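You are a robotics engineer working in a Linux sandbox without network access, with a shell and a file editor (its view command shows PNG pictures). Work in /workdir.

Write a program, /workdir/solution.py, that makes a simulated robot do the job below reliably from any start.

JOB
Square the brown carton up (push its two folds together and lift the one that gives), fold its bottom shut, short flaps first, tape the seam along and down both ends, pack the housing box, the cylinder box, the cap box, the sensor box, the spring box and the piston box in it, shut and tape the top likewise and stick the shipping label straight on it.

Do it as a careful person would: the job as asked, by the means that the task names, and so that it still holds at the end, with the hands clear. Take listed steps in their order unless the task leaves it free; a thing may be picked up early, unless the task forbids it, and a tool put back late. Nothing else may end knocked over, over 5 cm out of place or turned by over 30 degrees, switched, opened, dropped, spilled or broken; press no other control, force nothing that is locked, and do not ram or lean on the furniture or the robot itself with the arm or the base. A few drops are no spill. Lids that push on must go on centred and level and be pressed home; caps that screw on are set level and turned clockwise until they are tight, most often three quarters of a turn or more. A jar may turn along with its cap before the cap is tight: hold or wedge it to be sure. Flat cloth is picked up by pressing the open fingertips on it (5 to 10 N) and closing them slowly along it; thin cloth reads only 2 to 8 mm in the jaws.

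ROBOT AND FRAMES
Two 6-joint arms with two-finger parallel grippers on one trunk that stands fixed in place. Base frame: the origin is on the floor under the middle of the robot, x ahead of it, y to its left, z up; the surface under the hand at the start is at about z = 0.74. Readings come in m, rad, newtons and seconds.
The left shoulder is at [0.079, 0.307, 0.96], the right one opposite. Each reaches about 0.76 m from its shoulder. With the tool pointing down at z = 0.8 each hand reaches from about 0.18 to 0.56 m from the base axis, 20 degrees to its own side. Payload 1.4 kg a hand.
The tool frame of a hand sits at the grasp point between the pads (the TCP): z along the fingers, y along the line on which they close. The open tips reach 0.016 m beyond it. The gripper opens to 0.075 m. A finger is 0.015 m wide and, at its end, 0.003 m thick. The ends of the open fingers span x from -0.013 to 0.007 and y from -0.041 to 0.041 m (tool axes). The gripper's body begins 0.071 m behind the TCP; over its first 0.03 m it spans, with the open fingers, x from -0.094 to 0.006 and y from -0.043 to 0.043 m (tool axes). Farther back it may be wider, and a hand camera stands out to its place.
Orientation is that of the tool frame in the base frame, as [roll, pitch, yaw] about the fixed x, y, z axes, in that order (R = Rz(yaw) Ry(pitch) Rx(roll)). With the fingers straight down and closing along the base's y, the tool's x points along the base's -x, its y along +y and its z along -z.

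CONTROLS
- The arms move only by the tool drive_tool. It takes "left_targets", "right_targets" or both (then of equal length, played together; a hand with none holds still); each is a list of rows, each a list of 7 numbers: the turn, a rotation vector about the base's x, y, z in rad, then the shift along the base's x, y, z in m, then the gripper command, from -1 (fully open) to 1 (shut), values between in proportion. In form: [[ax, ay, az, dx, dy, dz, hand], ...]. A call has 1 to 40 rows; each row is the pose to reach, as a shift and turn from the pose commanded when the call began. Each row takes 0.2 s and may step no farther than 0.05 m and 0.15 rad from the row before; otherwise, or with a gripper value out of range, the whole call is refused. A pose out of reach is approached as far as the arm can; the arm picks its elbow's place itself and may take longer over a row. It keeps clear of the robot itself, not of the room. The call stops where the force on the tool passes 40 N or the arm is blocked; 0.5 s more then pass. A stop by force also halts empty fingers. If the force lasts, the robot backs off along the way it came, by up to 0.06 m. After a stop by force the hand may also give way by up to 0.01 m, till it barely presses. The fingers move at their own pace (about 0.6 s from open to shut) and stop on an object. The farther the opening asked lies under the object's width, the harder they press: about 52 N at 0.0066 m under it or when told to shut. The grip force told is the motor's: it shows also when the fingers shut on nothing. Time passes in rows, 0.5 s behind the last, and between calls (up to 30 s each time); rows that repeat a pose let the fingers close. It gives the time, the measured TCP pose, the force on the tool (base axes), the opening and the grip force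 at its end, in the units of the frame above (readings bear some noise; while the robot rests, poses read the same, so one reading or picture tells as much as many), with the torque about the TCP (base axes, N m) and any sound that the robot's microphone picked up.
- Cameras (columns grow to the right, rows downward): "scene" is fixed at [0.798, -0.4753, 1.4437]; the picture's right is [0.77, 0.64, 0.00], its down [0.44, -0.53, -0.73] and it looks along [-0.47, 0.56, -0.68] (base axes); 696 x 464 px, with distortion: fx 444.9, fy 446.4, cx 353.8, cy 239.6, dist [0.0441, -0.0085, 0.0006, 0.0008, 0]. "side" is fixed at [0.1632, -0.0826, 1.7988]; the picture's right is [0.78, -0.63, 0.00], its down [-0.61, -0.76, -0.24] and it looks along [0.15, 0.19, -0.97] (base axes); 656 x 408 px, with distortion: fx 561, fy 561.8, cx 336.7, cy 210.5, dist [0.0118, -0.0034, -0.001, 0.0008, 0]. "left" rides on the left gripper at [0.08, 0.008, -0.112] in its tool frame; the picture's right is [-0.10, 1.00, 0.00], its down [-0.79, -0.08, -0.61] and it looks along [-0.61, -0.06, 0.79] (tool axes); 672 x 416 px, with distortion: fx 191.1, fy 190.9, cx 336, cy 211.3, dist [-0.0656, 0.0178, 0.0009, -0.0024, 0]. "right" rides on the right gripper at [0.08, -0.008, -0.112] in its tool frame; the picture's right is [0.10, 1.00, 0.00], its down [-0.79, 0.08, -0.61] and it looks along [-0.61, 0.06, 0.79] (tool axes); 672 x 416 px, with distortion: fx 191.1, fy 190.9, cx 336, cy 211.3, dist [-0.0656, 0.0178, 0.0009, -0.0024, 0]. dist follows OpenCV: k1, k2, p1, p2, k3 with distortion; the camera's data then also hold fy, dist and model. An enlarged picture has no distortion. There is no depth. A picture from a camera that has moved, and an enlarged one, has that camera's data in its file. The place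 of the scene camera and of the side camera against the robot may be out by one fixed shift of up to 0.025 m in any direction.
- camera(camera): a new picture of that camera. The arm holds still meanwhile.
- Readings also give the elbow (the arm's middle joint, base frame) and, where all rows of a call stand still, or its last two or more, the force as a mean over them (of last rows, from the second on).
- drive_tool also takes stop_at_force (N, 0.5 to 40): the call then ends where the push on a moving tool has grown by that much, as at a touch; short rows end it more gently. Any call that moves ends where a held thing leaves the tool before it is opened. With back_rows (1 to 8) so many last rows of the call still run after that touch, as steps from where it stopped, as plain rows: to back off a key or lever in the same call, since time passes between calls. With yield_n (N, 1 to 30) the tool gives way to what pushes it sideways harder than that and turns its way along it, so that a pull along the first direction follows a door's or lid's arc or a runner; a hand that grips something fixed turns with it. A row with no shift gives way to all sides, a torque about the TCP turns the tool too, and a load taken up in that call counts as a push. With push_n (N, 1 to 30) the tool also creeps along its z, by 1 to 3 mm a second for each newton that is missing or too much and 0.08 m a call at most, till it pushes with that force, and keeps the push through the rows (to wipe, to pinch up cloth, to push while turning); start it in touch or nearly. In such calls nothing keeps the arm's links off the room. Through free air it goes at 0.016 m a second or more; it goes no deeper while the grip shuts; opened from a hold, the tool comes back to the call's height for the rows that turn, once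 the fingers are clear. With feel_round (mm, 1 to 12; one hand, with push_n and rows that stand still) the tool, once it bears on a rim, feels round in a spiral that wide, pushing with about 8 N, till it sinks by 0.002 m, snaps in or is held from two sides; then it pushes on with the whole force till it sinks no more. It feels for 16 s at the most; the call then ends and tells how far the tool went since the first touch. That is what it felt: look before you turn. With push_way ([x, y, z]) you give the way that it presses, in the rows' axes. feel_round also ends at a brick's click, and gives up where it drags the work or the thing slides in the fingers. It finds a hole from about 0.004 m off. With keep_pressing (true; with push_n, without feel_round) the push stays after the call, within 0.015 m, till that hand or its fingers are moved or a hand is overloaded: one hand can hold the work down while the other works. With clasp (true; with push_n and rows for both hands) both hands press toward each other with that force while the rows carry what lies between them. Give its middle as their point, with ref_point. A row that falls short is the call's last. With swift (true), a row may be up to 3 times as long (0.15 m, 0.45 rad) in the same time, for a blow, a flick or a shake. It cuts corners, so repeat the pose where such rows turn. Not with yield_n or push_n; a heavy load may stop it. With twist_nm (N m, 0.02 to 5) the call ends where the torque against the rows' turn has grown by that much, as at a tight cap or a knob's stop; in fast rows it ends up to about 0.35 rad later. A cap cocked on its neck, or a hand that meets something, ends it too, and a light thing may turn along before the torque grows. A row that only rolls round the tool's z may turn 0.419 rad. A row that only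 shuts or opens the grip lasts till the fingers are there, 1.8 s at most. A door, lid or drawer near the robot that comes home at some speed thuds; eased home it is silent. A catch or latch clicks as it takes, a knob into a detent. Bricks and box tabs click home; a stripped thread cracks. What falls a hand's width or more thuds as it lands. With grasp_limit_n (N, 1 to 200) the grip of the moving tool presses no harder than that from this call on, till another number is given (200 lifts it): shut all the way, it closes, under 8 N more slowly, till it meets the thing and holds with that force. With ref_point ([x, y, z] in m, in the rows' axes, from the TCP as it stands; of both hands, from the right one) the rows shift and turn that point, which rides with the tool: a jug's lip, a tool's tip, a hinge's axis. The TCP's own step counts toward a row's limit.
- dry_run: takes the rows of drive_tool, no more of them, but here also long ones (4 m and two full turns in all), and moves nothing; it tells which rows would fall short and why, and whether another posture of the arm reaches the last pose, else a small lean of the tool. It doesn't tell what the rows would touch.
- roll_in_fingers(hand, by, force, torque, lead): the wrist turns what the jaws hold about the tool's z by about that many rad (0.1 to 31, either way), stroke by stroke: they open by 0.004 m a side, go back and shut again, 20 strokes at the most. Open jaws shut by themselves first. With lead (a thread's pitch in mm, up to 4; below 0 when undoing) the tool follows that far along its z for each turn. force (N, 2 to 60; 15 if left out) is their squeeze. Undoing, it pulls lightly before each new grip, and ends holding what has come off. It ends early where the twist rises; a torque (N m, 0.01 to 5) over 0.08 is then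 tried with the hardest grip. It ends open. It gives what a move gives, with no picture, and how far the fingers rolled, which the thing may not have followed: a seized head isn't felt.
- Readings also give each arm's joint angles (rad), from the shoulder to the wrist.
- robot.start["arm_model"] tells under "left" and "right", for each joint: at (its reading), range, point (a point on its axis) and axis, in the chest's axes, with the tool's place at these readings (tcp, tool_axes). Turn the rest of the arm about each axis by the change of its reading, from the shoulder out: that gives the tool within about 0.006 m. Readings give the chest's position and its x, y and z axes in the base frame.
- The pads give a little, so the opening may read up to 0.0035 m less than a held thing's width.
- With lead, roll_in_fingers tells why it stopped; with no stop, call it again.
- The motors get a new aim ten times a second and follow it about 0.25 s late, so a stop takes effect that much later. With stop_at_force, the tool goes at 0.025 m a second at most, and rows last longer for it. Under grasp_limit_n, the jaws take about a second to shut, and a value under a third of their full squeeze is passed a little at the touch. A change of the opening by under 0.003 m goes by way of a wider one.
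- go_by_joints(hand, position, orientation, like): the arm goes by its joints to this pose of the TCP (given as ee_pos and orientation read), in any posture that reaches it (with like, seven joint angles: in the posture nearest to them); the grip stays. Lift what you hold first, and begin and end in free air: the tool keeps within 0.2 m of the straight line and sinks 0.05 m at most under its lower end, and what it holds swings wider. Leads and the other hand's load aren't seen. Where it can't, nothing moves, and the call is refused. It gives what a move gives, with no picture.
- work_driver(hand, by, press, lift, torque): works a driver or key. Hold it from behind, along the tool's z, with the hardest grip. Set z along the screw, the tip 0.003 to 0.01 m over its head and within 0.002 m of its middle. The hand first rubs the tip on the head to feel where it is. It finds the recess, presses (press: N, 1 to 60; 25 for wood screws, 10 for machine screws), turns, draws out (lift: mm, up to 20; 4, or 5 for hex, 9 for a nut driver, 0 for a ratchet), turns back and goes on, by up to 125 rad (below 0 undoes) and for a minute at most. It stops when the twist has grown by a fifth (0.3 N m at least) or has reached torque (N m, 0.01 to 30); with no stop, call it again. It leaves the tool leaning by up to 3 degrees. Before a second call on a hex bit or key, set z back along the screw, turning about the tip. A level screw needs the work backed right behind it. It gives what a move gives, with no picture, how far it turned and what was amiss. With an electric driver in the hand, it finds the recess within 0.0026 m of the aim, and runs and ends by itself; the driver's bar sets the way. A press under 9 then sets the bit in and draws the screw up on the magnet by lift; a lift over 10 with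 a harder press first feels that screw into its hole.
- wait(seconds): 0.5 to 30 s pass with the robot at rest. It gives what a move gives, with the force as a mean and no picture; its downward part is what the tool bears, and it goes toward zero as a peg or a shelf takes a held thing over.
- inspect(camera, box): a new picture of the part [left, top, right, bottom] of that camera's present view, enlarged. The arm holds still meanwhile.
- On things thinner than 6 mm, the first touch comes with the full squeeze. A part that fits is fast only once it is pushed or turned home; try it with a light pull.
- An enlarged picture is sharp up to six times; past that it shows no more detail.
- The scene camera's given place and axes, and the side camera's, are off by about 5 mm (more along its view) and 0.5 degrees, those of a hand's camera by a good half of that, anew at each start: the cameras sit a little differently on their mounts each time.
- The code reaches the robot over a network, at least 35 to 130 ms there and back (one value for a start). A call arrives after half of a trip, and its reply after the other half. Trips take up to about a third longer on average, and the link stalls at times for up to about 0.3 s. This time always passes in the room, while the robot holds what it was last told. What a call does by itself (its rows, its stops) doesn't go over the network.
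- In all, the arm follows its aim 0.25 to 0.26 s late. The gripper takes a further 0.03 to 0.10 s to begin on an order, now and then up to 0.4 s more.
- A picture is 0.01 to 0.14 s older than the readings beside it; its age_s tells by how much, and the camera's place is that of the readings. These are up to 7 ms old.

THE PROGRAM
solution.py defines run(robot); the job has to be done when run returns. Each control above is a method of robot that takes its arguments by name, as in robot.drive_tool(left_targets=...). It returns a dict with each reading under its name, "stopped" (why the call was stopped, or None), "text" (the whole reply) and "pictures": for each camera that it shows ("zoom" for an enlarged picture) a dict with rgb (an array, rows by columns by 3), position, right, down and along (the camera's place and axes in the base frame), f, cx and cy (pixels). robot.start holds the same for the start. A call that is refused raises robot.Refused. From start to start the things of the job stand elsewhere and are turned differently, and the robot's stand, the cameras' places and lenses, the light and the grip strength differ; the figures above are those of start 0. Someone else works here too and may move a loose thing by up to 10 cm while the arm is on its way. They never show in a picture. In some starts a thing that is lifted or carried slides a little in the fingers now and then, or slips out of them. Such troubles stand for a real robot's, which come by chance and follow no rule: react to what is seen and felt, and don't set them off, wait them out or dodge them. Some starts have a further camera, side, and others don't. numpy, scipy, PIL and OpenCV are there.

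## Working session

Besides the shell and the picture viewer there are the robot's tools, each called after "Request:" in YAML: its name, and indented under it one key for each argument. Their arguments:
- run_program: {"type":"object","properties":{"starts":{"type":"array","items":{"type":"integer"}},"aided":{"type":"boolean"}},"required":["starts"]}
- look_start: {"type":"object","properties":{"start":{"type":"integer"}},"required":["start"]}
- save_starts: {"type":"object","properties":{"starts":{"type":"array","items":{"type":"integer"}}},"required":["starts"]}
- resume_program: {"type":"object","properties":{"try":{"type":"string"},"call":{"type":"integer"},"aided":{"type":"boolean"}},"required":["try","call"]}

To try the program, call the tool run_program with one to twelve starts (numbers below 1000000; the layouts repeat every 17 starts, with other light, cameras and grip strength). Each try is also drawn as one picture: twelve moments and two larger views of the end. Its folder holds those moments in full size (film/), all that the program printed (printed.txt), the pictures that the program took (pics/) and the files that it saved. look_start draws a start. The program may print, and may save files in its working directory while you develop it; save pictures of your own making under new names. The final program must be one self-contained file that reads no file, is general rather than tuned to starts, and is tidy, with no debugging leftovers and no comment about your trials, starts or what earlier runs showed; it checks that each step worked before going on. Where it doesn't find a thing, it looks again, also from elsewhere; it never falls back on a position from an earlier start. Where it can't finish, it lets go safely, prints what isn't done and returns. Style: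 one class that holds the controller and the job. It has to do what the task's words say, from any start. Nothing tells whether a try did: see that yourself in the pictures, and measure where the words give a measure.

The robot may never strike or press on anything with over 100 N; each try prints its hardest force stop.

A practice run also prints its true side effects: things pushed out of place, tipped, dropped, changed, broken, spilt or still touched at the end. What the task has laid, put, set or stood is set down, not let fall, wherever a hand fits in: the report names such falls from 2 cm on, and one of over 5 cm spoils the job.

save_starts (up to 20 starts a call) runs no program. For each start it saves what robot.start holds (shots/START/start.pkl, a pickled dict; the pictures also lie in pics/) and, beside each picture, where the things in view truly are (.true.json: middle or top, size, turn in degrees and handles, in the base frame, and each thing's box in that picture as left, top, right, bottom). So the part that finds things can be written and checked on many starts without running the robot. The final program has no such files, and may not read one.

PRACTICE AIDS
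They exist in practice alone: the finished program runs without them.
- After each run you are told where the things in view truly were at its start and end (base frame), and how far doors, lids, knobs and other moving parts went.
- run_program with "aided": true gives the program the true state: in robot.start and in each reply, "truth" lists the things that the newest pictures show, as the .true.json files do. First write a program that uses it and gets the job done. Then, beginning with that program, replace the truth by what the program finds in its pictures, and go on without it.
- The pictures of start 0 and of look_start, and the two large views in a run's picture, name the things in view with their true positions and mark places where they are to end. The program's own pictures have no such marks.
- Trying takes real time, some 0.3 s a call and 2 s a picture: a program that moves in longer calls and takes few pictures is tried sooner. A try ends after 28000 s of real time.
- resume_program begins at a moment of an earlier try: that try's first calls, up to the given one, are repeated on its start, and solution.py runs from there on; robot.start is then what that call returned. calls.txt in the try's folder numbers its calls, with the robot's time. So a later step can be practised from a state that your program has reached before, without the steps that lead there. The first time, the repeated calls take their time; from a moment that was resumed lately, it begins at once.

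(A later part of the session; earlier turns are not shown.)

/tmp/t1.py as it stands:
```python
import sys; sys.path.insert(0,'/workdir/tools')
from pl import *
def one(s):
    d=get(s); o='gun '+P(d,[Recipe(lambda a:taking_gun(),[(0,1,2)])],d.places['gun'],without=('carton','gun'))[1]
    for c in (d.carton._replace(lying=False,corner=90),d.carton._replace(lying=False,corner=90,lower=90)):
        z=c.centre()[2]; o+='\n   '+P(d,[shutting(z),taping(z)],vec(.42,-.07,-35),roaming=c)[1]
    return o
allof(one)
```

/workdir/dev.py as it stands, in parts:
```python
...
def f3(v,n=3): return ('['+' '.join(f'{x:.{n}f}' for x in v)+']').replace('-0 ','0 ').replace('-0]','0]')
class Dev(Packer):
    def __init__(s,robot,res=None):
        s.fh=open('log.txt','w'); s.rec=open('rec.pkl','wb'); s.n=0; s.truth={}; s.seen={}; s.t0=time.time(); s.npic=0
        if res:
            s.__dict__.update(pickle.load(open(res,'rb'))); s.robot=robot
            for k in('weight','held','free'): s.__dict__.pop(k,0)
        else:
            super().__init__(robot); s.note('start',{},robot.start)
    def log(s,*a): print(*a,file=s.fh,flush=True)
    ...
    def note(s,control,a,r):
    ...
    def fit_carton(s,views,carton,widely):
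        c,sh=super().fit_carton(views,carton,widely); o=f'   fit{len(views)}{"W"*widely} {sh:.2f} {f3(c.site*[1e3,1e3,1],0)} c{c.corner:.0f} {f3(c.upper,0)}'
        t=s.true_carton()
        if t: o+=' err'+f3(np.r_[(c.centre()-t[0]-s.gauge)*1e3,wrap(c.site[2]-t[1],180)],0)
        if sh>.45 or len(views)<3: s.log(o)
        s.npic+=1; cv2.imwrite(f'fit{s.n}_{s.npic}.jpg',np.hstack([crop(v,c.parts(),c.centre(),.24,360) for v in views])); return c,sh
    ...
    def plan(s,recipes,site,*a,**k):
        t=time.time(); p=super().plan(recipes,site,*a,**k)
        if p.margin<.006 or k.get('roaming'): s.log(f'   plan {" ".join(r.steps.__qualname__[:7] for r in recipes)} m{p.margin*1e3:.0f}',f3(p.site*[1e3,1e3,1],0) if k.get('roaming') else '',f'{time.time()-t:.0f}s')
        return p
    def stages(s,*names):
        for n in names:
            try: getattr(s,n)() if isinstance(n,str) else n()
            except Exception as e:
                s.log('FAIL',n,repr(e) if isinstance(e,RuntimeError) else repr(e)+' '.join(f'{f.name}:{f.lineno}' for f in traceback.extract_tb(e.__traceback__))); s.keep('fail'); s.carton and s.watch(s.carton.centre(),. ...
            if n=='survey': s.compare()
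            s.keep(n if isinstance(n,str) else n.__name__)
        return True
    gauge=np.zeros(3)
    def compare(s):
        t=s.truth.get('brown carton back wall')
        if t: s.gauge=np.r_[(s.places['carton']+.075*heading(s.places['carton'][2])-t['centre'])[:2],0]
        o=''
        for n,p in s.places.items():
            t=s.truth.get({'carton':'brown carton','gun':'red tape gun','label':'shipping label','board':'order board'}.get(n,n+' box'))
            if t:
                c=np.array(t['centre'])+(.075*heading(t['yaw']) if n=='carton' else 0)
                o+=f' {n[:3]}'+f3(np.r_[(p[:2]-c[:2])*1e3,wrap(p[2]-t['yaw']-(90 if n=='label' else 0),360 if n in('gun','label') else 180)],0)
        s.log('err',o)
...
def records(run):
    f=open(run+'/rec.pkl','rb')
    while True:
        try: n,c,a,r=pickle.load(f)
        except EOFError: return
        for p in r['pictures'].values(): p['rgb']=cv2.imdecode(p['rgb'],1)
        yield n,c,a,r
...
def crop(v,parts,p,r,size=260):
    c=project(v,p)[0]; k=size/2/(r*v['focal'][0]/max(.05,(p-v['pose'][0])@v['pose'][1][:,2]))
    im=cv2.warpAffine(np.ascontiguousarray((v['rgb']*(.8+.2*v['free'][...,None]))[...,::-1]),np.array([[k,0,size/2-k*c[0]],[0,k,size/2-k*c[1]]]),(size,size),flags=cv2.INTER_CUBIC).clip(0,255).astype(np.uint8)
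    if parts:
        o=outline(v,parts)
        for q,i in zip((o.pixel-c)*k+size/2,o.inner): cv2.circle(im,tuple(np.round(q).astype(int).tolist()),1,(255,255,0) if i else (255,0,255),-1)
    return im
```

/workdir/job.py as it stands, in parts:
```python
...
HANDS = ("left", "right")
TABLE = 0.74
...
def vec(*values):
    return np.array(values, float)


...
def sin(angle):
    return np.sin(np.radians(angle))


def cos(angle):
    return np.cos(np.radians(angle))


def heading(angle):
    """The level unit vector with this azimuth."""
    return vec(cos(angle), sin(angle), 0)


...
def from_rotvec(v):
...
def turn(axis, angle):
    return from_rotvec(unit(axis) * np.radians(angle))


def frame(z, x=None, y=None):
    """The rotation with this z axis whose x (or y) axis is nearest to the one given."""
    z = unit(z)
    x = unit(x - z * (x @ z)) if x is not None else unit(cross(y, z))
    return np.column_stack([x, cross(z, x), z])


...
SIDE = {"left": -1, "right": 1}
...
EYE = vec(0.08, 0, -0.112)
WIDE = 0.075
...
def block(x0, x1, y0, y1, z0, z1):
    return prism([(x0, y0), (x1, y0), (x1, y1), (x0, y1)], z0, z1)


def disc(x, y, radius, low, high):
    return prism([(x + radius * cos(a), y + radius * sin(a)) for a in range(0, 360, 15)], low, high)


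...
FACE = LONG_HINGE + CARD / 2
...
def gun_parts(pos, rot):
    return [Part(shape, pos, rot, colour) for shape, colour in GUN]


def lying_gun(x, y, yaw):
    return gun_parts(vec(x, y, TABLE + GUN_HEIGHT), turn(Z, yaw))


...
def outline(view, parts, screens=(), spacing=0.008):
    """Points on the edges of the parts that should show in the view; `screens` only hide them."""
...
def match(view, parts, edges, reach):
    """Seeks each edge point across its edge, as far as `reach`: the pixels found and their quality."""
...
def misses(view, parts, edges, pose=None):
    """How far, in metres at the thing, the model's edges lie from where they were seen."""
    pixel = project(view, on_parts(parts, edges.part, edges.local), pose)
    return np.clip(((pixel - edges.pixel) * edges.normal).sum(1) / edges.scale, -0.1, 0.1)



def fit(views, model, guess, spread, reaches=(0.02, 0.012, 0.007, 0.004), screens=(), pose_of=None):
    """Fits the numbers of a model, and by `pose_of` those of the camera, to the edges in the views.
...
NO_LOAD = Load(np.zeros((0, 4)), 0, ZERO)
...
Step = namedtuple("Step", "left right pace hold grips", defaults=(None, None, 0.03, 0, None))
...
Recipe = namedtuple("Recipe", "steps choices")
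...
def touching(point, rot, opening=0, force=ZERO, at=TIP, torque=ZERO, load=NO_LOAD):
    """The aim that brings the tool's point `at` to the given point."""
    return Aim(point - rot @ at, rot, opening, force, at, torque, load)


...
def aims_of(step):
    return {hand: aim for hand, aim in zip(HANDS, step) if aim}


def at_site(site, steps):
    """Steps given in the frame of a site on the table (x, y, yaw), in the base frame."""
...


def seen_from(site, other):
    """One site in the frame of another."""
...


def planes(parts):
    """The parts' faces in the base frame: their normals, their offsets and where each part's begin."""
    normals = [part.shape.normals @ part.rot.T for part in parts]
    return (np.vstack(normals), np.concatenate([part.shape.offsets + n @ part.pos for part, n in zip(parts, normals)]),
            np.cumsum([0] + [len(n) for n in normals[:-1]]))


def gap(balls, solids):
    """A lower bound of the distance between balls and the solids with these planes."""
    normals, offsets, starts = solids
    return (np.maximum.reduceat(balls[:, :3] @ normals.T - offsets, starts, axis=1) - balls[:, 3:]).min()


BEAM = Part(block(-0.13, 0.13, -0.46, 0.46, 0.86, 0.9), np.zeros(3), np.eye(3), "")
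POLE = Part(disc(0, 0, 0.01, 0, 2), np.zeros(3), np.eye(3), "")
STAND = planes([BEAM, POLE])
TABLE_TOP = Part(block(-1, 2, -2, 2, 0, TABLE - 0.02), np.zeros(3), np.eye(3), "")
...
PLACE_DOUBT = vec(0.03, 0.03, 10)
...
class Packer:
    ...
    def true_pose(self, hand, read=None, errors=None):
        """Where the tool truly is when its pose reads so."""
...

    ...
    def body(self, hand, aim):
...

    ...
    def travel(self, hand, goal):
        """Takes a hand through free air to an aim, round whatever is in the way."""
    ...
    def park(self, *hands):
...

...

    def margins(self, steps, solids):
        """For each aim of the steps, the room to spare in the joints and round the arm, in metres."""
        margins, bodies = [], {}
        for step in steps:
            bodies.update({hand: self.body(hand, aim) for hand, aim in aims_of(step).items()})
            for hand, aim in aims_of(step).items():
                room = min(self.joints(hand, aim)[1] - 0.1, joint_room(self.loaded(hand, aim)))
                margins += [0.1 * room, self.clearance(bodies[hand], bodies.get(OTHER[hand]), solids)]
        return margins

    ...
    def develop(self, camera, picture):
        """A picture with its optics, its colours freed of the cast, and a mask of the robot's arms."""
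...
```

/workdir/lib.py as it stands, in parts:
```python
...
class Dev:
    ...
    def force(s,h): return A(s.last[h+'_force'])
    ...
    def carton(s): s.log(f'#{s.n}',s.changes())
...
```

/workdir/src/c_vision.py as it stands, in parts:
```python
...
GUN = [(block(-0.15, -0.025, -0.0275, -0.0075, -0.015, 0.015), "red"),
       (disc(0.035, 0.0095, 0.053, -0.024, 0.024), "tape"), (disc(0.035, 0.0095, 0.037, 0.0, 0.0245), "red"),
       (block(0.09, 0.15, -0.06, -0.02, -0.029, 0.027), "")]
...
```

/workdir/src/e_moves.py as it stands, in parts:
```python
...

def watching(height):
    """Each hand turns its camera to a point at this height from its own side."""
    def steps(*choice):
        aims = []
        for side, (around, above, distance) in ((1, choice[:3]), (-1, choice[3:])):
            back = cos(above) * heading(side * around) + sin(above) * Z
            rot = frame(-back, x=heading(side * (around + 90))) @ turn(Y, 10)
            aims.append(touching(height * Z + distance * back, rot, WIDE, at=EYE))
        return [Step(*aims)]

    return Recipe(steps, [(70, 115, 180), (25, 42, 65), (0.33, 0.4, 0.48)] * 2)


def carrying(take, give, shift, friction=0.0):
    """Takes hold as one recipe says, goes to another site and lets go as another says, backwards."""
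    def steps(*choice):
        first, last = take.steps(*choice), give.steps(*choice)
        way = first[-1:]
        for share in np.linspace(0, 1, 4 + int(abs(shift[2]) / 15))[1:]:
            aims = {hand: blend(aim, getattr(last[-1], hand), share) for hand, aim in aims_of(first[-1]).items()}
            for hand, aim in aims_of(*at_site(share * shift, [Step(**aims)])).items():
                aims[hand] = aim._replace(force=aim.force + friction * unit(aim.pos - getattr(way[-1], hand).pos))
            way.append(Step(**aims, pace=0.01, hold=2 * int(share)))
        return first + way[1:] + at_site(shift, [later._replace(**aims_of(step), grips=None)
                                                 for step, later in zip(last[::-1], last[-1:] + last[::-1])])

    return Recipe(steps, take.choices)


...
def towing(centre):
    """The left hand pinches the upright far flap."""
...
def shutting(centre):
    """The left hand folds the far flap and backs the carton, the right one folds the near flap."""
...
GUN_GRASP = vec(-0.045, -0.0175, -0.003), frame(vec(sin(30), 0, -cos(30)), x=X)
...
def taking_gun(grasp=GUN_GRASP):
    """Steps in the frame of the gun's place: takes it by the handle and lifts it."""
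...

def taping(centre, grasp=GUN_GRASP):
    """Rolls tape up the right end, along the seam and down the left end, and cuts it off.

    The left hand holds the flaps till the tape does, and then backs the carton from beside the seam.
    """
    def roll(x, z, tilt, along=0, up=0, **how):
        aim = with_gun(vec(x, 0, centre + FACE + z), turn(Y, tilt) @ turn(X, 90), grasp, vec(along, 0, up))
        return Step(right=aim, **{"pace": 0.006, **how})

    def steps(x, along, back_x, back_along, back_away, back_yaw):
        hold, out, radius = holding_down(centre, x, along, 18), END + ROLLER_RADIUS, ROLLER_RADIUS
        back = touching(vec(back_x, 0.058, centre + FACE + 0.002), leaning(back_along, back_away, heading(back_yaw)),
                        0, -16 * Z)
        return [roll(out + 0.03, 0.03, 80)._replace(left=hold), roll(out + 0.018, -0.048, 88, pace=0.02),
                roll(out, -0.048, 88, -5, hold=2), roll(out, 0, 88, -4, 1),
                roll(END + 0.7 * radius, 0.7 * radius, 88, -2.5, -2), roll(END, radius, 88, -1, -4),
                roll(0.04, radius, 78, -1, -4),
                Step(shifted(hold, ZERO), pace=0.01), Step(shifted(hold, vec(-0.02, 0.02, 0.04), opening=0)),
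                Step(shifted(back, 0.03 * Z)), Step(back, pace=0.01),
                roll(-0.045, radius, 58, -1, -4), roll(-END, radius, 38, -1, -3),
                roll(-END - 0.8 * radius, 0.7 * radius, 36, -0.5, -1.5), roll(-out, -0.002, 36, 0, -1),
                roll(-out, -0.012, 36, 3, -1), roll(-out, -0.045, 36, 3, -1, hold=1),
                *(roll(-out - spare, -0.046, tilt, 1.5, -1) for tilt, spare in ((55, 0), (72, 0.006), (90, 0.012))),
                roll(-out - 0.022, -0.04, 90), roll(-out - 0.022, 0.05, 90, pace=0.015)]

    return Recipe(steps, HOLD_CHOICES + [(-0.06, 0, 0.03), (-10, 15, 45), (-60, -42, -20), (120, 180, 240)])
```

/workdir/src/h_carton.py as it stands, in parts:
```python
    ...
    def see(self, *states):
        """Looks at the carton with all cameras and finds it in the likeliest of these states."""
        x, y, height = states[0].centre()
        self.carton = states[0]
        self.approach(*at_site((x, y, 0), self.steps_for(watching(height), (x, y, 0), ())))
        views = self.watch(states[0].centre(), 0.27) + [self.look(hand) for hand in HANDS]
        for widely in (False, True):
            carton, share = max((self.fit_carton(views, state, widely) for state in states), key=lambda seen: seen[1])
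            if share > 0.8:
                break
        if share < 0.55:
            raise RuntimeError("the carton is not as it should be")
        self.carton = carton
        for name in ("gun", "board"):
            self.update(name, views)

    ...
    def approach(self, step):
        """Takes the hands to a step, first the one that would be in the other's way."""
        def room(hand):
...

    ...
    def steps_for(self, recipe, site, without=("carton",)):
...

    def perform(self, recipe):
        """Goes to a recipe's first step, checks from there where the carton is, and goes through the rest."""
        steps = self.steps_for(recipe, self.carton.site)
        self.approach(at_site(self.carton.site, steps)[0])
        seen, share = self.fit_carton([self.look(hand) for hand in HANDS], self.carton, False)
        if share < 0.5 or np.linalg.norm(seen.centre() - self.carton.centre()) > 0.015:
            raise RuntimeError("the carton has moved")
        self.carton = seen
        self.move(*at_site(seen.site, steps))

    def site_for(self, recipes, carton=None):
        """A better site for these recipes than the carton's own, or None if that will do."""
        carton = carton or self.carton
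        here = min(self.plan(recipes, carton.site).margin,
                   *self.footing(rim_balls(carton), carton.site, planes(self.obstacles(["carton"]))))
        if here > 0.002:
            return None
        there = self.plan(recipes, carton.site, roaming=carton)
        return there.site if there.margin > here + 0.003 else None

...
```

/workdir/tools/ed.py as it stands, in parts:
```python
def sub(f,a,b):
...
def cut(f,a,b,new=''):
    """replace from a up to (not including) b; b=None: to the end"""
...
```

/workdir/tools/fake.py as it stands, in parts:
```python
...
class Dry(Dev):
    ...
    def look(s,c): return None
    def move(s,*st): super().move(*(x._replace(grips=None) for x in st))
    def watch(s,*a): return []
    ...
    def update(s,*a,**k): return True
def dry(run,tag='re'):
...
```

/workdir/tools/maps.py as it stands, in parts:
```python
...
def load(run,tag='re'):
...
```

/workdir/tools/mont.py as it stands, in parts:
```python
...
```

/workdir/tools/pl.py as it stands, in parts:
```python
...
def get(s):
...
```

```bash
cd /workdir && python - <<'E'
import sys; sys.path.insert(0,'tools')
from ed import *
cut('d_aims','def planes(parts)','BEAM = ','''def planes(parts):
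    """The parts' faces in the base frame: normals, offsets, and where each part's sides and its two ends begin."""
    normals = [part.shape.normals @ part.rot.T for part in parts]
    return (np.vstack(normals), np.concatenate([part.shape.offsets + n @ part.pos for part, n in zip(parts, normals)]),
            np.cumsum([0] + [count for n in normals for count in (len(n) - 2, 2)])[:-1])


def gap(balls, solids):
    """A lower bound of the distance between balls and the solids with these planes."""
    normals, offsets, starts = solids
    beyond = np.maximum.reduceat(balls[:, :3] @ normals.T - offsets, starts, axis=1)
    most, least = np.maximum(beyond[:, ::2], beyond[:, 1::2]), np.minimum(beyond[:, ::2], beyond[:, 1::2])
    return (np.where(least > 0, np.hypot(most, least), most) - balls[:, 3:]).min()


''')
s=open('src/e_moves.py').read()
s=s.replace("radius, 38, -1, -3)","radius, 40, -1, -3)").replace(", 36, -0.5",", 39, -0.5").replace("-0.002, 36,","-0.002, 39,").replace("-0.012, 36,","-0.012, 39,").replace("-0.045, 36,","-0.045, 39,")
open('src/e_moves.py','w').write(s)
cut('e_moves','def watching','def carrying','''def watching(height, hands):
    """Each hand turns its camera to a point at this height from its own side."""
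    def steps(*choice):
        aims = {}
        for hand, (around, above, distance) in zip(hands, np.reshape(choice, (-1, 3))):
            back = cos(above) * heading(-SIDE[hand] * around) + sin(above) * Z
            rot = frame(-back, x=heading(-SIDE[hand] * (around + 90))) @ turn(Y, 10)
            aims[hand] = touching(height * Z + distance * back, rot, WIDE, at=EYE)
        return [Step(**aims)]

    return Recipe(steps, [(70, 115, 180), (25, 42, 65), (0.33, 0.4, 0.48)] * len(hands))


''')
sub('f_core','''    def margins(self, steps, solids):
        """For each aim of the steps, the room to spare in the joints and round the arm, in metres."""
        margins, bodies = [], {}
''','''    def busy(self, hand):
        """Whether a hand presses on something or carries it."""
        return self.aims[hand].force.any() or self.aims[hand].load is not NO_LOAD

    def margins(self, steps, solids):
        """For each aim of the steps, the room to spare in the joints and round the arm, in metres."""
        margins, bodies = [], {hand: self.body(hand, self.aims[hand]) for hand in HANDS if self.busy(hand)}
''')
sub('h_carton','''        self.approach(*at_site((x, y, 0), self.steps_for(watching(height), (x, y, 0), ())))
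''','''        idle = [hand for hand in HANDS if not self.busy(hand)]
        self.approach(*at_site((x, y, 0), self.steps_for(watching(height, idle), (x, y, 0), ())))
''')
cut('h_carton','    def perform','    def site_for','''    def perform(self, recipe):
        """Goes to a recipe's first step, checks from there where the carton is, and goes through the rest."""
        steps = self.steps_for(recipe, self.carton.site)
        self.park(*set(HANDS) - set(aims_of(steps[0])))
        self.approach(at_site(self.carton.site, steps)[0])
        views = self.watch(self.carton.centre(), 0.27) + [self.look(hand) for hand in aims_of(steps[0])]
        seen, share = self.fit_carton(views, self.carton, False)
        if share < 0.5 or np.linalg.norm(seen.centre() - self.carton.centre()) > 0.015:
            raise RuntimeError("the carton has moved")
        self.carton = seen
        self.move(*at_site(seen.site, steps))

''')
open('src/h_carton.py','a').write('''
    def tow(self, recipes, liked, friction=0.3):
        """Drags the standing carton to where these recipes have most room."""
        hold = towing(self.carton.centre()[2])
        site = self.plan([*recipes, hold], liked, roaming=self.carton).site
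        self.perform(carrying(hold, hold, seen_from(self.carton.site, site), friction))
        self.see(self.carton._replace(site=site), self.carton)

    def shut_bottom(self):
        centre = self.carton.centre()[2]
        self.tow([shutting(centre), taping(centre)], TAPING_SITE)
        self.perform(shutting(centre))
        self.see(self.carton._replace(upper=(90, 90, 90, 90)))

    def take_gun(self):
        steps = at_site(self.places["gun"], taking_gun())
        self.approach(steps[0])
        views = self.watch(vec(*self.places["gun"][:2], TABLE), 0.27) + [self.look("right")]
        if not self.update("gun", views, True):
            raise RuntimeError("the tape gun is not to be seen")
        self.move(*at_site(self.places["gun"], taking_gun()))
        self.gun_home = self.places.pop("gun")

    def gun_grasp(self):
        """How the right hand truly holds the gun."""
        pos, rot = self.true_pose("right")

        def grasp(x):
            return GUN_GRASP[0] + x[:3], from_rotvec(x[3:]) @ GUN_GRASP[1]

        def model(x):
            axes = rot @ grasp(x)[1].T
            return gun_parts(pos - axes @ grasp(x)[0], axes)

        views = self.watch(pos, 0.25) + [self.look("right")]
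        x, _, share = fit(views, model, np.zeros(6), (0.008, 0.002, 0.004, 0.02, 0.08, 0.02))
        self.log("gun", f3(x[:3] * 1e3, 1), f3(np.degrees(x[3:]), 1), share)
        cv2.imwrite(f'gun{self.n}.jpg',np.hstack([crop(v,model(x),model(x)[0].pos,.2,400) for v in views]))
        return grasp(x if share > 0.4 else np.zeros(6))

    def tape(self):
        centre, site = self.carton.centre()[2], self.carton.site
        self.travel("right", at_site(site, self.steps_for(taping(centre), site))[0].right)
        self.grasp = self.gun_grasp()
        first, *steps = at_site(site, self.steps_for(taping(centre, self.grasp), site))
        self.move(first._replace(left=None), *steps)
''')
sub('e_moves','def taping(','TAPING_SITE = vec(0.45, -0.05, -37)\n\n\ndef taping(')
sub('dev.py',"if p.margin<.006 or k.get('roaming'): s.log","if (p.margin<.006 or k.get('roaming')) and 'spy' not in recipes[0].steps.__qualname__: s.log")
sub('dev.py',"for k in('weight','held','free'): s.__dict__.pop(k,0)","s.aims={h:a if len(a.load.balls) else a._replace(load=NO_LOAD) for h,a in s.aims.items()}")
sub('dev.py',"if sh>.45 or len(views)<3: s.log(o)","if sh>.45: s.log(o)")
sub('f_core',"self.aims[hand].load is not NO_LOAD","len(self.aims[hand].load.balls) > 0")
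E
sed -i 's/vec(.42,-.07,-35)/TAPING_SITE/; s/for c in (d.carton._replace(lying=False,corner=90),d.carton._replace(lying=False,corner=90,lower=90))/for c in (d.carton._replace(lying=False,corner=90,lower=90),)/; s/o+=.\\n   .+P/o+=" | "+P/' /tmp/t1.py
cat > /tmp/t2.py <<'E'
import sys; sys.path.insert(0,'/workdir/tools')
from pl import *
from fake import dry
d=dry(sys.argv[1],sys.argv[2]); d.gun_grasp=lambda:GUN_GRASP; d.keep=lambda t:0; d.stages(*sys.argv[3:])
print(' | '.join(l.strip()[:400] for l in open('log.txt') if not l.startswith(('#','==='))))
E
python /tmp/t2.py 050_start22 tuck_bottom shut_bottom take_gun tape; timeout 500 python /tmp/t1.py
cat > solution.py <<'E'
import sys; sys.path.insert(0,'/workdir')
from dev import *
def run(robot):
    d=Dev(robot,'/workdir/runs/050_start22/state_tuck_bottom.pkl'); d.chunk=12
    if not d.stages('shut_bottom','take_gun'): return
    d.chunk=8; d.after=d.roller
    d.stages('tape'); d.watch(d.carton.centre(),.18)
E
python - <<'E'
import sys; sys.path.insert(0,'/workdir/tools')
from ed import *
sub('dev.py',"    gauge=np.zeros(3)\n","""    gauge=np.zeros(3)
    def roller(s):
        a=s.aims['right']; p,R=s.true_pose('right'); g=getattr(s,'grasp',GUN_GRASP); G=R@g[1].T; C=turn(Z,-s.carton.site[2]); top=s.carton.centre()+FACE*Z
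        o=f"     aim{f3(C@(a.pos+a.rot@a.at-top)*1e3,0)} is{f3(C@(p+R@a.at-top)*1e3,0)}"
        if 'red tape gun' in s.fresh: o+=' true-est'+f3(C@(s.truth['red tape gun']['centre']+s.gauge-p+G@g[0])*1e3,0)
        s.log(o)
""")
E
```

```text
plan shuttin taping. towing. m11 [401 -81 -41] 8s
0 gun 25 c0.0 0.1rj (0.25,-0.43,-89) 1 0s | 11 c0.3 1.16rc (0.44,-0.08,-43) -70 38 36 -27 29 -91|-70 38 -9 22 -56 209 9s
1 gun 9 c0.6 0.1rj (0.39,-0.50,-82) 1 0s | 12 c0.0 1.15rc (0.45,-0.04,-34) -70 38 35 -25 30 -90|-70 38 -2 17 -42 180 8s
3 gun 27 c0.0 0.3rc (0.39,-0.42,-96) 1 0s | 12 c0.0 1.9lj (0.45,-0.04,-34) -70 38 35 -25 30 -90|-70 38 -0 15 -42 180 9s
4 gun 14 c0.0 0.3rc (0.37,-0.48,-89) 1 0s | 12 c0.0 1.16rc (0.45,-0.03,-33) -70 38 35 -25 30 -90|-70 38 -3 17 -42 180 8s
5 gun 13 c0.0 0.0rj (0.44,-0.46,-80) 1 0s | 12 c0.0 1.9lj (0.45,-0.05,-34) -70 38 35 -25 30 -90|-70 38 -1 16 -42 181 7s
6 gun 27 c0.0 0.3rc (0.38,-0.52,-109) 1 0s | 12 c0.0 1.16rc (0.45,-0.05,-35) -70 38 35 -25 30 -90|-70 38 -2 16 -42 181 7s
7 gun 27 c0.0 0.3rc (0.46,-0.55,-105) 1 0s | 12 c0.2 1.9lj (0.48,-0.10,-27) -71 32 40 -18 31 -95|-70 38 4 21 -43 174 14s
8 gun 27 c0.0 0.3rc (0.40,-0.53,-97) 1 0s | 12 c0.0 1.14rc (0.45,-0.05,-35) -70 38 35 -25 30 -90|-70 38 1 16 -42 180 9s
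9 gun 27 c0.0 0.3rc (0.34,-0.43,-81) 1 0s | 12 c0.1 1.16rc (0.45,-0.06,-35) -70 38 35 -25 30 -90|-70 38 -1 16 -41 172 7s
10 gun 27 c0.0 0.3rc (0.31,-0.34,-74) 1 0s | 7 c0.8 1.16rc (0.44,-0.08,-43) -70 38 35 -25 30 -90|-70 38 -13 21 -55 216 11s
12 gun 27 c0.0 0.3rc (0.41,-0.36,-92) 1 0s | 12 c0.0 1.9lj (0.45,-0.05,-35) -70 38 35 -25 30 -90|-70 38 0 15 -42 180 10s
13 gun 27 c0.0 0.3rc (0.39,-0.36,-93) 1 0s | 12 c0.0 1.16rc (0.45,-0.05,-34) -70 38 35 -25 30 -90|-70 38 -0 16 -42 180 7s
14 gun 27 c0.0 0.3rc (0.44,-0.41,-97) 1 0s | 12 c0.0 1.9lj (0.45,-0.04,-33) -70 38 35 -25 30 -90|-70 38 -2 16 -42 180 8s
15 gun 13 c0.0 0.1rj (0.42,-0.52,-87) 1 0s | 12 c0.1 1.16rc (0.45,-0.07,-34) -70 38 34 -24 31 -88|-70 38 -2 17 -37 172 9s
16 gun 27 c0.0 0.3rc (0.27,-0.40,-100) 1 0s | -6 c4.4 1.16rc (0.42,-0.07,-39) -57 55 35 -25 30 -90|-68 38 -9 22 -52 238 21s
```

Request:
resume_program:
  try: "050_start22"
  call: 96
  aided: true

```text
start 22: the program ran to its end; ended at 413 s after 40 calls; force stops 0; side effects: pk carton back bottom is still touched; pk carton front bottom is still touched; picture: runs/052_start22/film.png
truly, at the start (base frame, m): housing box middle [0.559, 0.381, 0.763], turned -103.0 degrees; brown carton inside top [0.429, 0.017, 0.818], turned -93.0 degrees; cylinder box middle [0.526, 0.255, 0.765], turned -108.0 degrees; cap box middle [0.482, 0.401, 0.766], turned -106.0 degrees; sensor box middle [0.449, 0.275, 0.761], turned -102.0 degrees; spring box middle [0.411, 0.42, 0.762], turned -101.0 degrees; piston box middle [0.378, 0.294, 0.763], turned -107.0 degrees; shipping label middle [0.593, -0.413, 0.815], turned -107.0 degrees; brown carton back bottom flap middle [0.376, -0.13, 0.751], turned to 0.0 degrees (shut 90.0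, open 0.0); brown carton front bottom flap middle [0.385, 0.019, 0.742], turned to 0.0 degrees (shut 90.0, open 0.0); brown carton left bottom flap middle [0.391, 0.054, 0.748], turned to 0.0 degrees (shut 90.0, open 0.0); brown carton back wall middle [0.459, -0.135, 0.751], turned to 178.0 degrees (shut 90.0, open 0.0); brown carton left wall middle [0.47, 0.049, 0.748], turned to 2.0 degrees (shut 90.0, open 0.0); order board middle [0.46, 0.337, 0.744], turned -105.0 degrees; brown carton back top flap middle [0.543, -0.14, 0.751], turned to 0.0 degrees (shut 90.0, open 0.0); brown carton front top flap middle [0.552, 0.009, 0.742], turned to 0.0 degrees (shut 90.0, open 0.0)
truly, at the end (base frame, m): brown carton middle [0.338, -0.143, 0.861], turned -41.0 degrees; housing box middle [0.559, 0.381, 0.763], turned -103.0 degrees; brown carton inside top [0.389, -0.085, 0.901], turned -41.0 degrees; cylinder box middle [0.526, 0.255, 0.765], turned -108.0 degrees; cap box middle [0.482, 0.401, 0.766], turned -106.0 degrees; sensor box middle [0.449, 0.275, 0.761], turned -102.0 degrees; spring box middle [0.411, 0.42, 0.762], turned -101.0 degrees; piston box middle [0.378, 0.294, 0.763], turned -107.0 degrees; shipping label middle [0.593, -0.413, 0.815], turned -107.0 degrees; brown carton left bottom flap middle [0.335, -0.04, 0.896], turned to 100.8 degrees (shut 90.0, open 0.0); brown carton left wall middle [0.308, -0.014, 0.861], turned to 87.5 degrees (shut 90.0, open 0.0); brown carton back bottom flap middle [0.419, -0.061, 0.907], turned to 89.6 degrees (shut 90.0, open 0.0); brown carton front bottom flap middle [0.364, -0.114, 0.906], turned to 90.6 degrees (shut 90.0, open 0.0); red tape gun middle [0.435, -0.464, 0.769], turned -80.0 degrees;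 brown carton back wall middle [0.445, -0.032, 0.861], turned to 92.5 degrees (shut 90.0, open 0.0); brown carton left top flap middle [0.308, -0.014, 0.781], turned to 1.1 degrees (shut 90.0, open 0.0)
truly, parts that move: brown carton back bottom flap turns from 90 (shut) to 0 (open) degrees: 0 at the start, -0.5 to 89.6 on the way, 89.6 at the end; brown carton front bottom flap turns from 90 (shut) to 0 (open) degrees: 0 at the start, 0 to 90.6 on the way, 90.6 at the end; brown carton left bottom flap turns from 90 (shut) to 0 (open) degrees: 0 at the start, 0 to 172 on the way, 100.8 at the end; brown carton back wall turns from 90 (shut) to 0 (open) degrees: 178 at the start, 89.3 to 178 on the way, 92.5 at the end; brown carton left wall turns from 90 (shut) to 0 (open) degrees: 2 at the start, 2 to 90.7 on the way, 87.5 at the end; brown carton back top flap turns from 90 (shut) to 0 (open) degrees: 0 at the start, 0 to 0.3 on the way, 0.3 at the end; brown carton front top flap turns from 90 (shut) to 0 (open) degrees: 0 at the start, 0 to 0 on the way, 0 at the end; brown carton right bottom flap turns from 90 (shut) to 0 (open) degrees: -0 at the start, -0.1 to 172 on the way, 96 at the end
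```

```bash
cd /workdir && cat runs/052_start22/log.txt | cut -c1-260
```

```text
   plan shuttin taping. towing. m11 [401 -81 -41] 9s
   fit3 0.87 [393 22 -82] c89 [95 1 94 -1] err[0 0 0 0]
#102 perform L op2.5 
#103 perform L op2.5 carton[342 -137 862 -42 90]
#104 perform L 
#105 perform LF[-5 4 -4] 
   fit4 0.84 [401 -81 -41] c88 [96 0 95 0] err[0 0 0 0]
   fit4 0.78 [400 -80 -41] c88 [94 1 94 0] err[0 1 0 0]
#118 perform L op2.7 R 
#119 perform Le[-3 -3 -3]F[2 4 4] op2.7 Re[10 6 5]F[-5 -3 0] fbf=12 kbf=33
#120 perform L op2.7 Re[7 0 -4]F[-1 0 7] fbf=90 kbf=38
#121 perform Le[-6 1 -13]F[3 2 6] op27.6 Re[4 -4 -4]F[0 -2 13] carton[340 -141 861 -42 90] kbf=71
#122 perform Le[-5 5 -10]F[3 1 6] Re[2 -6 -4]F[0 -1 14] carton[338 -144 861 -41 90] lbf=101 kbf=66
#123 perform Le[-4 11 -10]F[0 1 16] Re[3 -5 -4]F[1 -1 11] kbf=89
#124 perform Le[-4 11 -10]F[1 2 17] R 
   fit4 0.73 [395 -88 -41] c88 [84 87 90 89] err[1 -1 0 0]
   fit4W 0.73 [396 -88 -41] c88 [85 87 88 84] err[1 -1 0 0]
=== shut_bottom call 129 t=399 real=75
FAIL take_gun RuntimeError('the tape gun is not to be seen')
=== fail call 134 t=412 real=87
```

```bash
cd /workdir && cat > tools/views.py <<'E'
"""rebuild the views of a run: V(run,tag,calls) with the state kept under tag"""
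import sys; sys.path.insert(0,'/workdir')
import os; os.makedirs('/tmp/mock',exist_ok=True); os.chdir('/tmp/mock')
from dev import *
def V(run,tag,calls):
    run='/workdir/runs/'+run; d=Dev(None,f'{run}/state_{tag}.pkl'); o=[]
    for n,c,a,r in records(run):
        if 'left_ee_pos' in r and n<=max(calls): d.readings=r
        if n in calls and c in('camera','inspect'): o.append(d.develop(a['camera'],r['pictures']['zoom' if c=='inspect' else a['camera']])); d.note(c,a,r)
    return d,o
def show(views,parts,p,r,size=400,cols=4):
    I=[crop(v,parts,p,r,size) for v in views]; I+=[0*I[0]]*(-len(I)%min(cols,len(I)))
    cv2.imwrite('/workdir/v/a.png',np.vstack([np.hstack(I[i:i+cols]) for i in range(0,len(I),cols)]))
E
python - <<'E'
import sys; sys.path.insert(0,'/workdir/tools')
from views import *
d,vs=V('052_start22','fail',range(131,135)); g=d.places['gun']; print(g,d.gauge)
for W in [vs]+[[v] for v in vs]:
    x,_,sh=fit(W,lambda x:lying_gun(*x),g,PLACE_DOUBT); print(x,sh)
show(vs,lying_gun(*g),vec(*g[:2],.77),.17,450)
E
```

```text
[  0.43857886  -0.46425039 -80.58435809] [ 3.80404605e-03 -7.52123375e-05  0.00000000e+00]
[  0.4403547   -0.46529736 -79.78317402] 0.5909090909090909
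[  0.43953512  -0.46515173 -80.3916835 ] 0.4125
[  0.4402486   -0.4608768  -78.85289023] 0.4375
[  0.44043834  -0.46581399 -79.86552632] 0.7419354838709677
```

View /workdir/v/a.png

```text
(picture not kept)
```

```bash
cd /workdir && python - <<'E'
import sys; sys.path.insert(0,'/workdir/tools')
from views import *
d,vs=V('052_start22','fail',range(131,135)); g=d.places['gun']
def model(x):
    a=x[3:]
    G=[(block(a[0],a[1],a[2],a[3],a[4],a[5]),'red'),(disc(.035,.0095,a[6],a[7],a[8]),'tape'),(disc(.035,.0095,a[9],0,a[8]+.0005),'red'),GUN[3]]
    return [Part(s,vec(x[0],x[1],TABLE+GUN_HEIGHT),turn(Z,x[2]),c) for s,c in G]
x0=np.r_[.4388,-.464,-80,-.15,-.025,-.0275,-.0075,-.015,.015,.053,-.024,.024,.037]
x,_,sh=fit(vs,model,x0,np.r_[.002,.002,.3,np.full(10,.004)]); print(f3(x,4),sh)
for v in vs:
    P=model(x); e=outline(v,P); px,q=match(v,P,e,.004); m=misses(v,P,e._replace(pixel=px))
    print(v['camera'],[(int((e.part==k).sum()),int(((e.part==k)&(q>.25)).sum()),int(((e.part==k)&(q>.25)&(abs(m)<.002)).sum()),round(1e3*np.median(m[e.part==k]),1)) for k in range(3) if (e.part==k).any()])
E
```

```text
[0.4399 -0.4651 -79.9834 -0.1500 -0.0250 -0.0275 -0.0075 -0.0150 0.0150 0.0530 -0.0240 0.0240 0.0370] 0.5808080808080808
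scene [(21, 16, 16, np.float64(-0.3)), (45, 7, 7, np.float64(1.4)), (12, 12, 11, np.float64(-0.3))]
side [(11, 11, 4, np.float64(-2.2)), (13, 0, 0, np.float64(8.8)), (4, 3, 3, np.float64(0.1))]
right [(33, 31, 30, np.float64(-0.2)), (40, 23, 23, np.float64(-0.3)), (16, 16, 16, np.float64(1.1))]
```

```bash
cd /workdir && sed -i 's/-0.024, 0.024), "tape")/-0.024, 0.024), "card")/' src/c_vision.py && python - <<'E'
import sys; sys.path.insert(0,'/workdir/tools')
from views import *
d,vs=V('052_start22','fail',range(131,135)); g=d.places['gun']
for W in [vs]+[[v] for v in vs]:
    x,_,sh=fit(W,lambda x:lying_gun(*x),g,PLACE_DOUBT); print(f3(x,4),round(sh,2))
E
sed -i "s#050_start22/state_tuck_bottom#052_start22/state_shut_bottom#; s/'shut_bottom','take_gun'/'take_gun'/" solution.py
```

```text
[0.4401 -0.4656 -79.9827] 0.85
[0.4392 -0.4663 -80.7637] 0.78
[0.4396 -0.4649 -79.3611] 0.59
[0.4403 -0.4657 -79.9210] 0.87
```

Request:
resume_program:
  try: "052_start22"
  call: 129
  aided: true

```text
start 22: the program ran to its end; ended at 476 s after 36 calls; force stops 0; side effects: pk carton back bottom is still touched; pk gun is still touched; picture: runs/053_start22/film.png
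truly, at the start (base frame, m): housing box middle [0.559, 0.381, 0.763], turned -103.0 degrees; brown carton inside top [0.429, 0.017, 0.818], turned -93.0 degrees; cylinder box middle [0.526, 0.255, 0.765], turned -108.0 degrees; cap box middle [0.482, 0.401, 0.766], turned -106.0 degrees; sensor box middle [0.449, 0.275, 0.761], turned -102.0 degrees; spring box middle [0.411, 0.42, 0.762], turned -101.0 degrees; piston box middle [0.378, 0.294, 0.763], turned -107.0 degrees; shipping label middle [0.593, -0.413, 0.815], turned -107.0 degrees; brown carton back bottom flap middle [0.376, -0.13, 0.751], turned to 0.0 degrees (shut 90.0, open 0.0); brown carton front bottom flap middle [0.385, 0.019, 0.742], turned to 0.0 degrees (shut 90.0, open 0.0); brown carton left bottom flap middle [0.391, 0.054, 0.748], turned to 0.0 degrees (shut 90.0, open 0.0); brown carton back wall middle [0.459, -0.135, 0.751], turned to 178.0 degrees (shut 90.0, open 0.0); brown carton left wall middle [0.47, 0.049, 0.748], turned to 2.0 degrees (shut 90.0, open 0.0); order board middle [0.46, 0.337, 0.744], turned -105.0 degrees; brown carton back top flap middle [0.543, -0.14, 0.751], turned to 0.0 degrees (shut 90.0, open 0.0); brown carton front top flap middle [0.552, 0.009, 0.742], turned to 0.0 degrees (shut 90.0, open 0.0)
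truly, at the end (base frame, m): brown carton middle [0.342, -0.14, 0.861], turned -40.0 degrees; housing box middle [0.559, 0.381, 0.763], turned -103.0 degrees; brown carton inside top [0.391, -0.081, 0.901], turned -40.0 degrees; cylinder box middle [0.526, 0.255, 0.765], turned -108.0 degrees; cap box middle [0.482, 0.401, 0.766], turned -106.0 degrees; sensor box middle [0.449, 0.275, 0.761], turned -102.0 degrees; spring box middle [0.411, 0.42, 0.762], turned -101.0 degrees; piston box middle [0.378, 0.294, 0.763], turned -107.0 degrees; shipping label middle [0.593, -0.413, 0.815], turned -107.0 degrees; brown carton back bottom flap middle [0.421, -0.056, 0.907], turned to 90.5 degrees (shut 90.0, open 0.0); brown carton back wall middle [0.446, -0.027, 0.861], turned to 92.6 degrees (shut 90.0, open 0.0); red tape gun middle [0.321, -0.022, 1.1], turned -88.0 degrees; brown carton left bottom flap middle [0.336, -0.037, 0.899], turned to 96.0 degrees (shut 90.0, open 0.0); brown carton right bottom flap middle [0.451, -0.13, 0.899], turned to 95.9 degrees (shut 90.0, open 0.0); brown carton front bottom flap middle [0.366, -0.111, 0.907], turned to 90.4 degrees (shut 90.0, open 0.0); brown carton left wall middle [0.308, -0.011, 0.861], turned to 87.4 degrees (shut 90.0, open 0.0)
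truly, parts that move: brown carton back bottom flap turns from 90 (shut) to 0 (open) degrees: 0 at the start, -0.5 to 90.5 on the way, 90.5 at the end; brown carton front bottom flap turns from 90 (shut) to 0 (open) degrees: 0 at the start, 0 to 90.6 on the way, 90.4 at the end; brown carton left bottom flap turns from 90 (shut) to 0 (open) degrees: 0 at the start, 0 to 101 on the way, 96 at the end; brown carton back wall turns from 90 (shut) to 0 (open) degrees: 178 at the start, 91.6 to 178 on the way, 92.6 at the end; brown carton left wall turns from 90 (shut) to 0 (open) degrees: 2 at the start, 2 to 88.4 on the way, 87.4 at the end; brown carton back top flap turns from 90 (shut) to 0 (open) degrees: 0 at the start, 0 to 0.3 on the way, 0.3 at the end; brown carton front top flap turns from 90 (shut) to 0 (open) degrees: 0 at the start, 0 to 0 on the way, 0 at the end; brown carton left top flap turns from 90 (shut) to 0 (open) degrees: 1.2 at the start, 1.1 to 1.2 on the way, 1.1 at the end
```

```bash
cd /workdir && cat runs/053_start22/log.txt | cut -c1-220
```

```text
#135 take_gu R op22.0 gun[436 -468 769 -80 1]
#136 take_gu RF[0 0 -5] op22.0 gun[436 -468 846 -80 1]
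=== take_gun call 136 t=417 real=16
#137 tape RF[-3 0 -8] op22.0 gun[532 -204 1080 -49 89]
     aim[155 0 30] is[154 2 31] true-est[2 3 -5]
gun [-3.7 0.6 3.0] [-1.2 0.0 0.1] 0.6226415094339622
#141 tape Re[-11 6 -3]F[0 0 -5] op22.0 Le[-4 12 -10]F[0 0 18] gun[526 -206 994 -142 88]
     aim[140 0 -48] is[128 -3 -51] true-est[0 1 -2]
#142 tape Re[-7 4 -1]F[1 -3 -4] op22.0 Le[-4 12 -10]F[0 0 19] gun[522 -202 998 -81 89]
     aim[128 0 -48] is[120 -1 -49] true-est[4 1 -1]
#143 tape Re[-5 3 0]F[-1 -3 -8] op22.0 Le[-4 12 -10]F[1 1 18] gun[520 -201 1019 -74 89] !! heard: rip
     aim[125 0 -29] is[119 -1 -28] true-est[4 0 0]
#144 tape Re[-5 -2 -5]F[4 -3 -3] op22.0 Le[-4 12 -10]F[0 2 17] gun[519 -202 1050 -90 88]
     aim[122 0 8] is[119 -5 3] true-est[4 1 -1]
#145 tape Re[10 -32 -17]F[2 -3 -5] op22.0 Le[-4 12 -10]F[0 1 18] gun[499 -196 1046 -71 85]
     aim[89 0 11] is[118 -18 -6] true-est[4 0 0]
#146 tape Re[30 -49 -8]F[8 -5 -2] op22.0 Le[-7 15 -9]F[-1 2 20] carton[336 -140 863 -41 90] gun[478 -179 1060 -57 86]
     aim[56 0 11] is[112 -17 3] true-est[4 0 1]
#147 tape Re[-3 5 2] op22.0 Le[-1 14 -8]F[1 0 15] carton[340 -141 861 -40 90] gun[438 -124 1069 -45 89] !! heard: rip
     aim[40 0 11] is[34 2 13] true-est[1 2 1]
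#148 tape Re[-3 6 2] op22.0 Le[1 5 -2] 
     aim[40 0 11] is[33 2 14] true-est[2 3 1]
#149 tape Re[-4 6 2] op22.0 LF[-10 4 -3] lbf=99
     aim[40 0 11] is[33 2 14] true-est[2 3 1]
#150 tape Re[-4 7 2] op22.0 Le[1 9 -17]F[-6 2 4] 
     aim[40 0 11] is[32 2 14] true-est[1 2 1]
#151 tape Re[-4 6 3] op22.0 Le[0 9 -5]F[0 1 15] gun[429 -116 1070 -43 89] lbf=97 !! heard: rip
     aim[33 0 11] is[26 2 13] true-est[1 3 2]
#152 tape Re[0 7 4] op22.0 Le[0 9 -5]F[0 2 15] gun[399 -88 1070 -41 90] !! heard: rip
     aim[7 0 9] is[2 5 12] true-est[1 2 2]
#153 tape Re[-3 9 3] op22.0 Le[0 9 -5]F[1 0 15] gun[364 -57 1069 -41 90] !! heard: rip
     aim[-21 0 9] is[-29 5 12] true-est[1 3 2]
#154 tape Re[-1 7 0]F[-1 -4 -2] op22.0 Le[0 9 -5]F[0 1 16] gun[332 -28 1066 -41 90] !! heard: rip
     aim[-48 0 11] is[-54 5 11] true-est[-1 4 2]
#155 tape Re[-2 9 1] op22.0 Le[0 9 -5]F[0 0 16] gun[300 -1 1061 -41 90] !! heard: rip
     aim[-73 0 10] is[-80 5 10] true-est[0 3 3]
#156 tape Re[-3 11 0]F[2 -6 -3] op22.0 Le[0 9 -5]F[0 0 16] gun[267 30 1055 -41 90] !! heard: rip, rip
     aim[-100 0 10] is[-109 6 10] true-est[-1 4 3]
#157 tape Re[-3 5 -6] op22.0 Le[0 9 -5]F[0 1 15] gun[240 51 1027 -42 88]
     aim[-125 0 -5] is[-130 2 -10] true-est[-2 4 1]
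#158 tape Re[-2 2 -4] op22.0 Le[0 9 -5]F[0 2 16] gun[239 51 992 -42 88]
     aim[-125 0 -40] is[-128 0 -44] true-est[-4 4 0]
#159 tape Re[-3 5 -2]F[-3 2 -5] op22.0 Le[0 9 -5]F[1 1 16] gun[260 32 1000 -42 89] !! heard: snap
     aim[-124 0 -47] is[-129 2 -49] true-est[-3 3 1]
#160 tape Re[-2 9 2] op22.0 Le[0 9 -5]F[0 1 14] gun[286 12 1011 -41 90]
     aim[-129 0 -48] is[-136 5 -45] true-est[-3 3 1]
#161 tape Re[3 16 16]F[-2 5 0] op22.0 Le[0 9 -5]F[0 1 16] gun[314 -6 1020 -25 92]
     aim[-134 0 -48] is[-143 14 -33] true-est[-3 3 1]
#162 tape Re[8 11 15]F[-5 -3 -7] op22.0 Le[0 9 -5]F[-1 1 16] gun[325 -17 1020 40 92]
     aim[-145 0 -41] is[-146 13 -27] true-est[-2 3 0]
#163 tape RF[-2 -2 -8] op22.0 Le[0 9 -5]F[0 1 15] gun[321 -22 1100 -88 89]
     aim[-147 0 50] is[-146 1 53] true-est[-1 3 0]
=== tape call 163 t=476 real=86
```

```bash
cd /workdir && ls runs/053_start22/pics/*.png | tail -2 | xargs python tools/mont.py v/a.png 2 0.9
```

```text
(no output)
```

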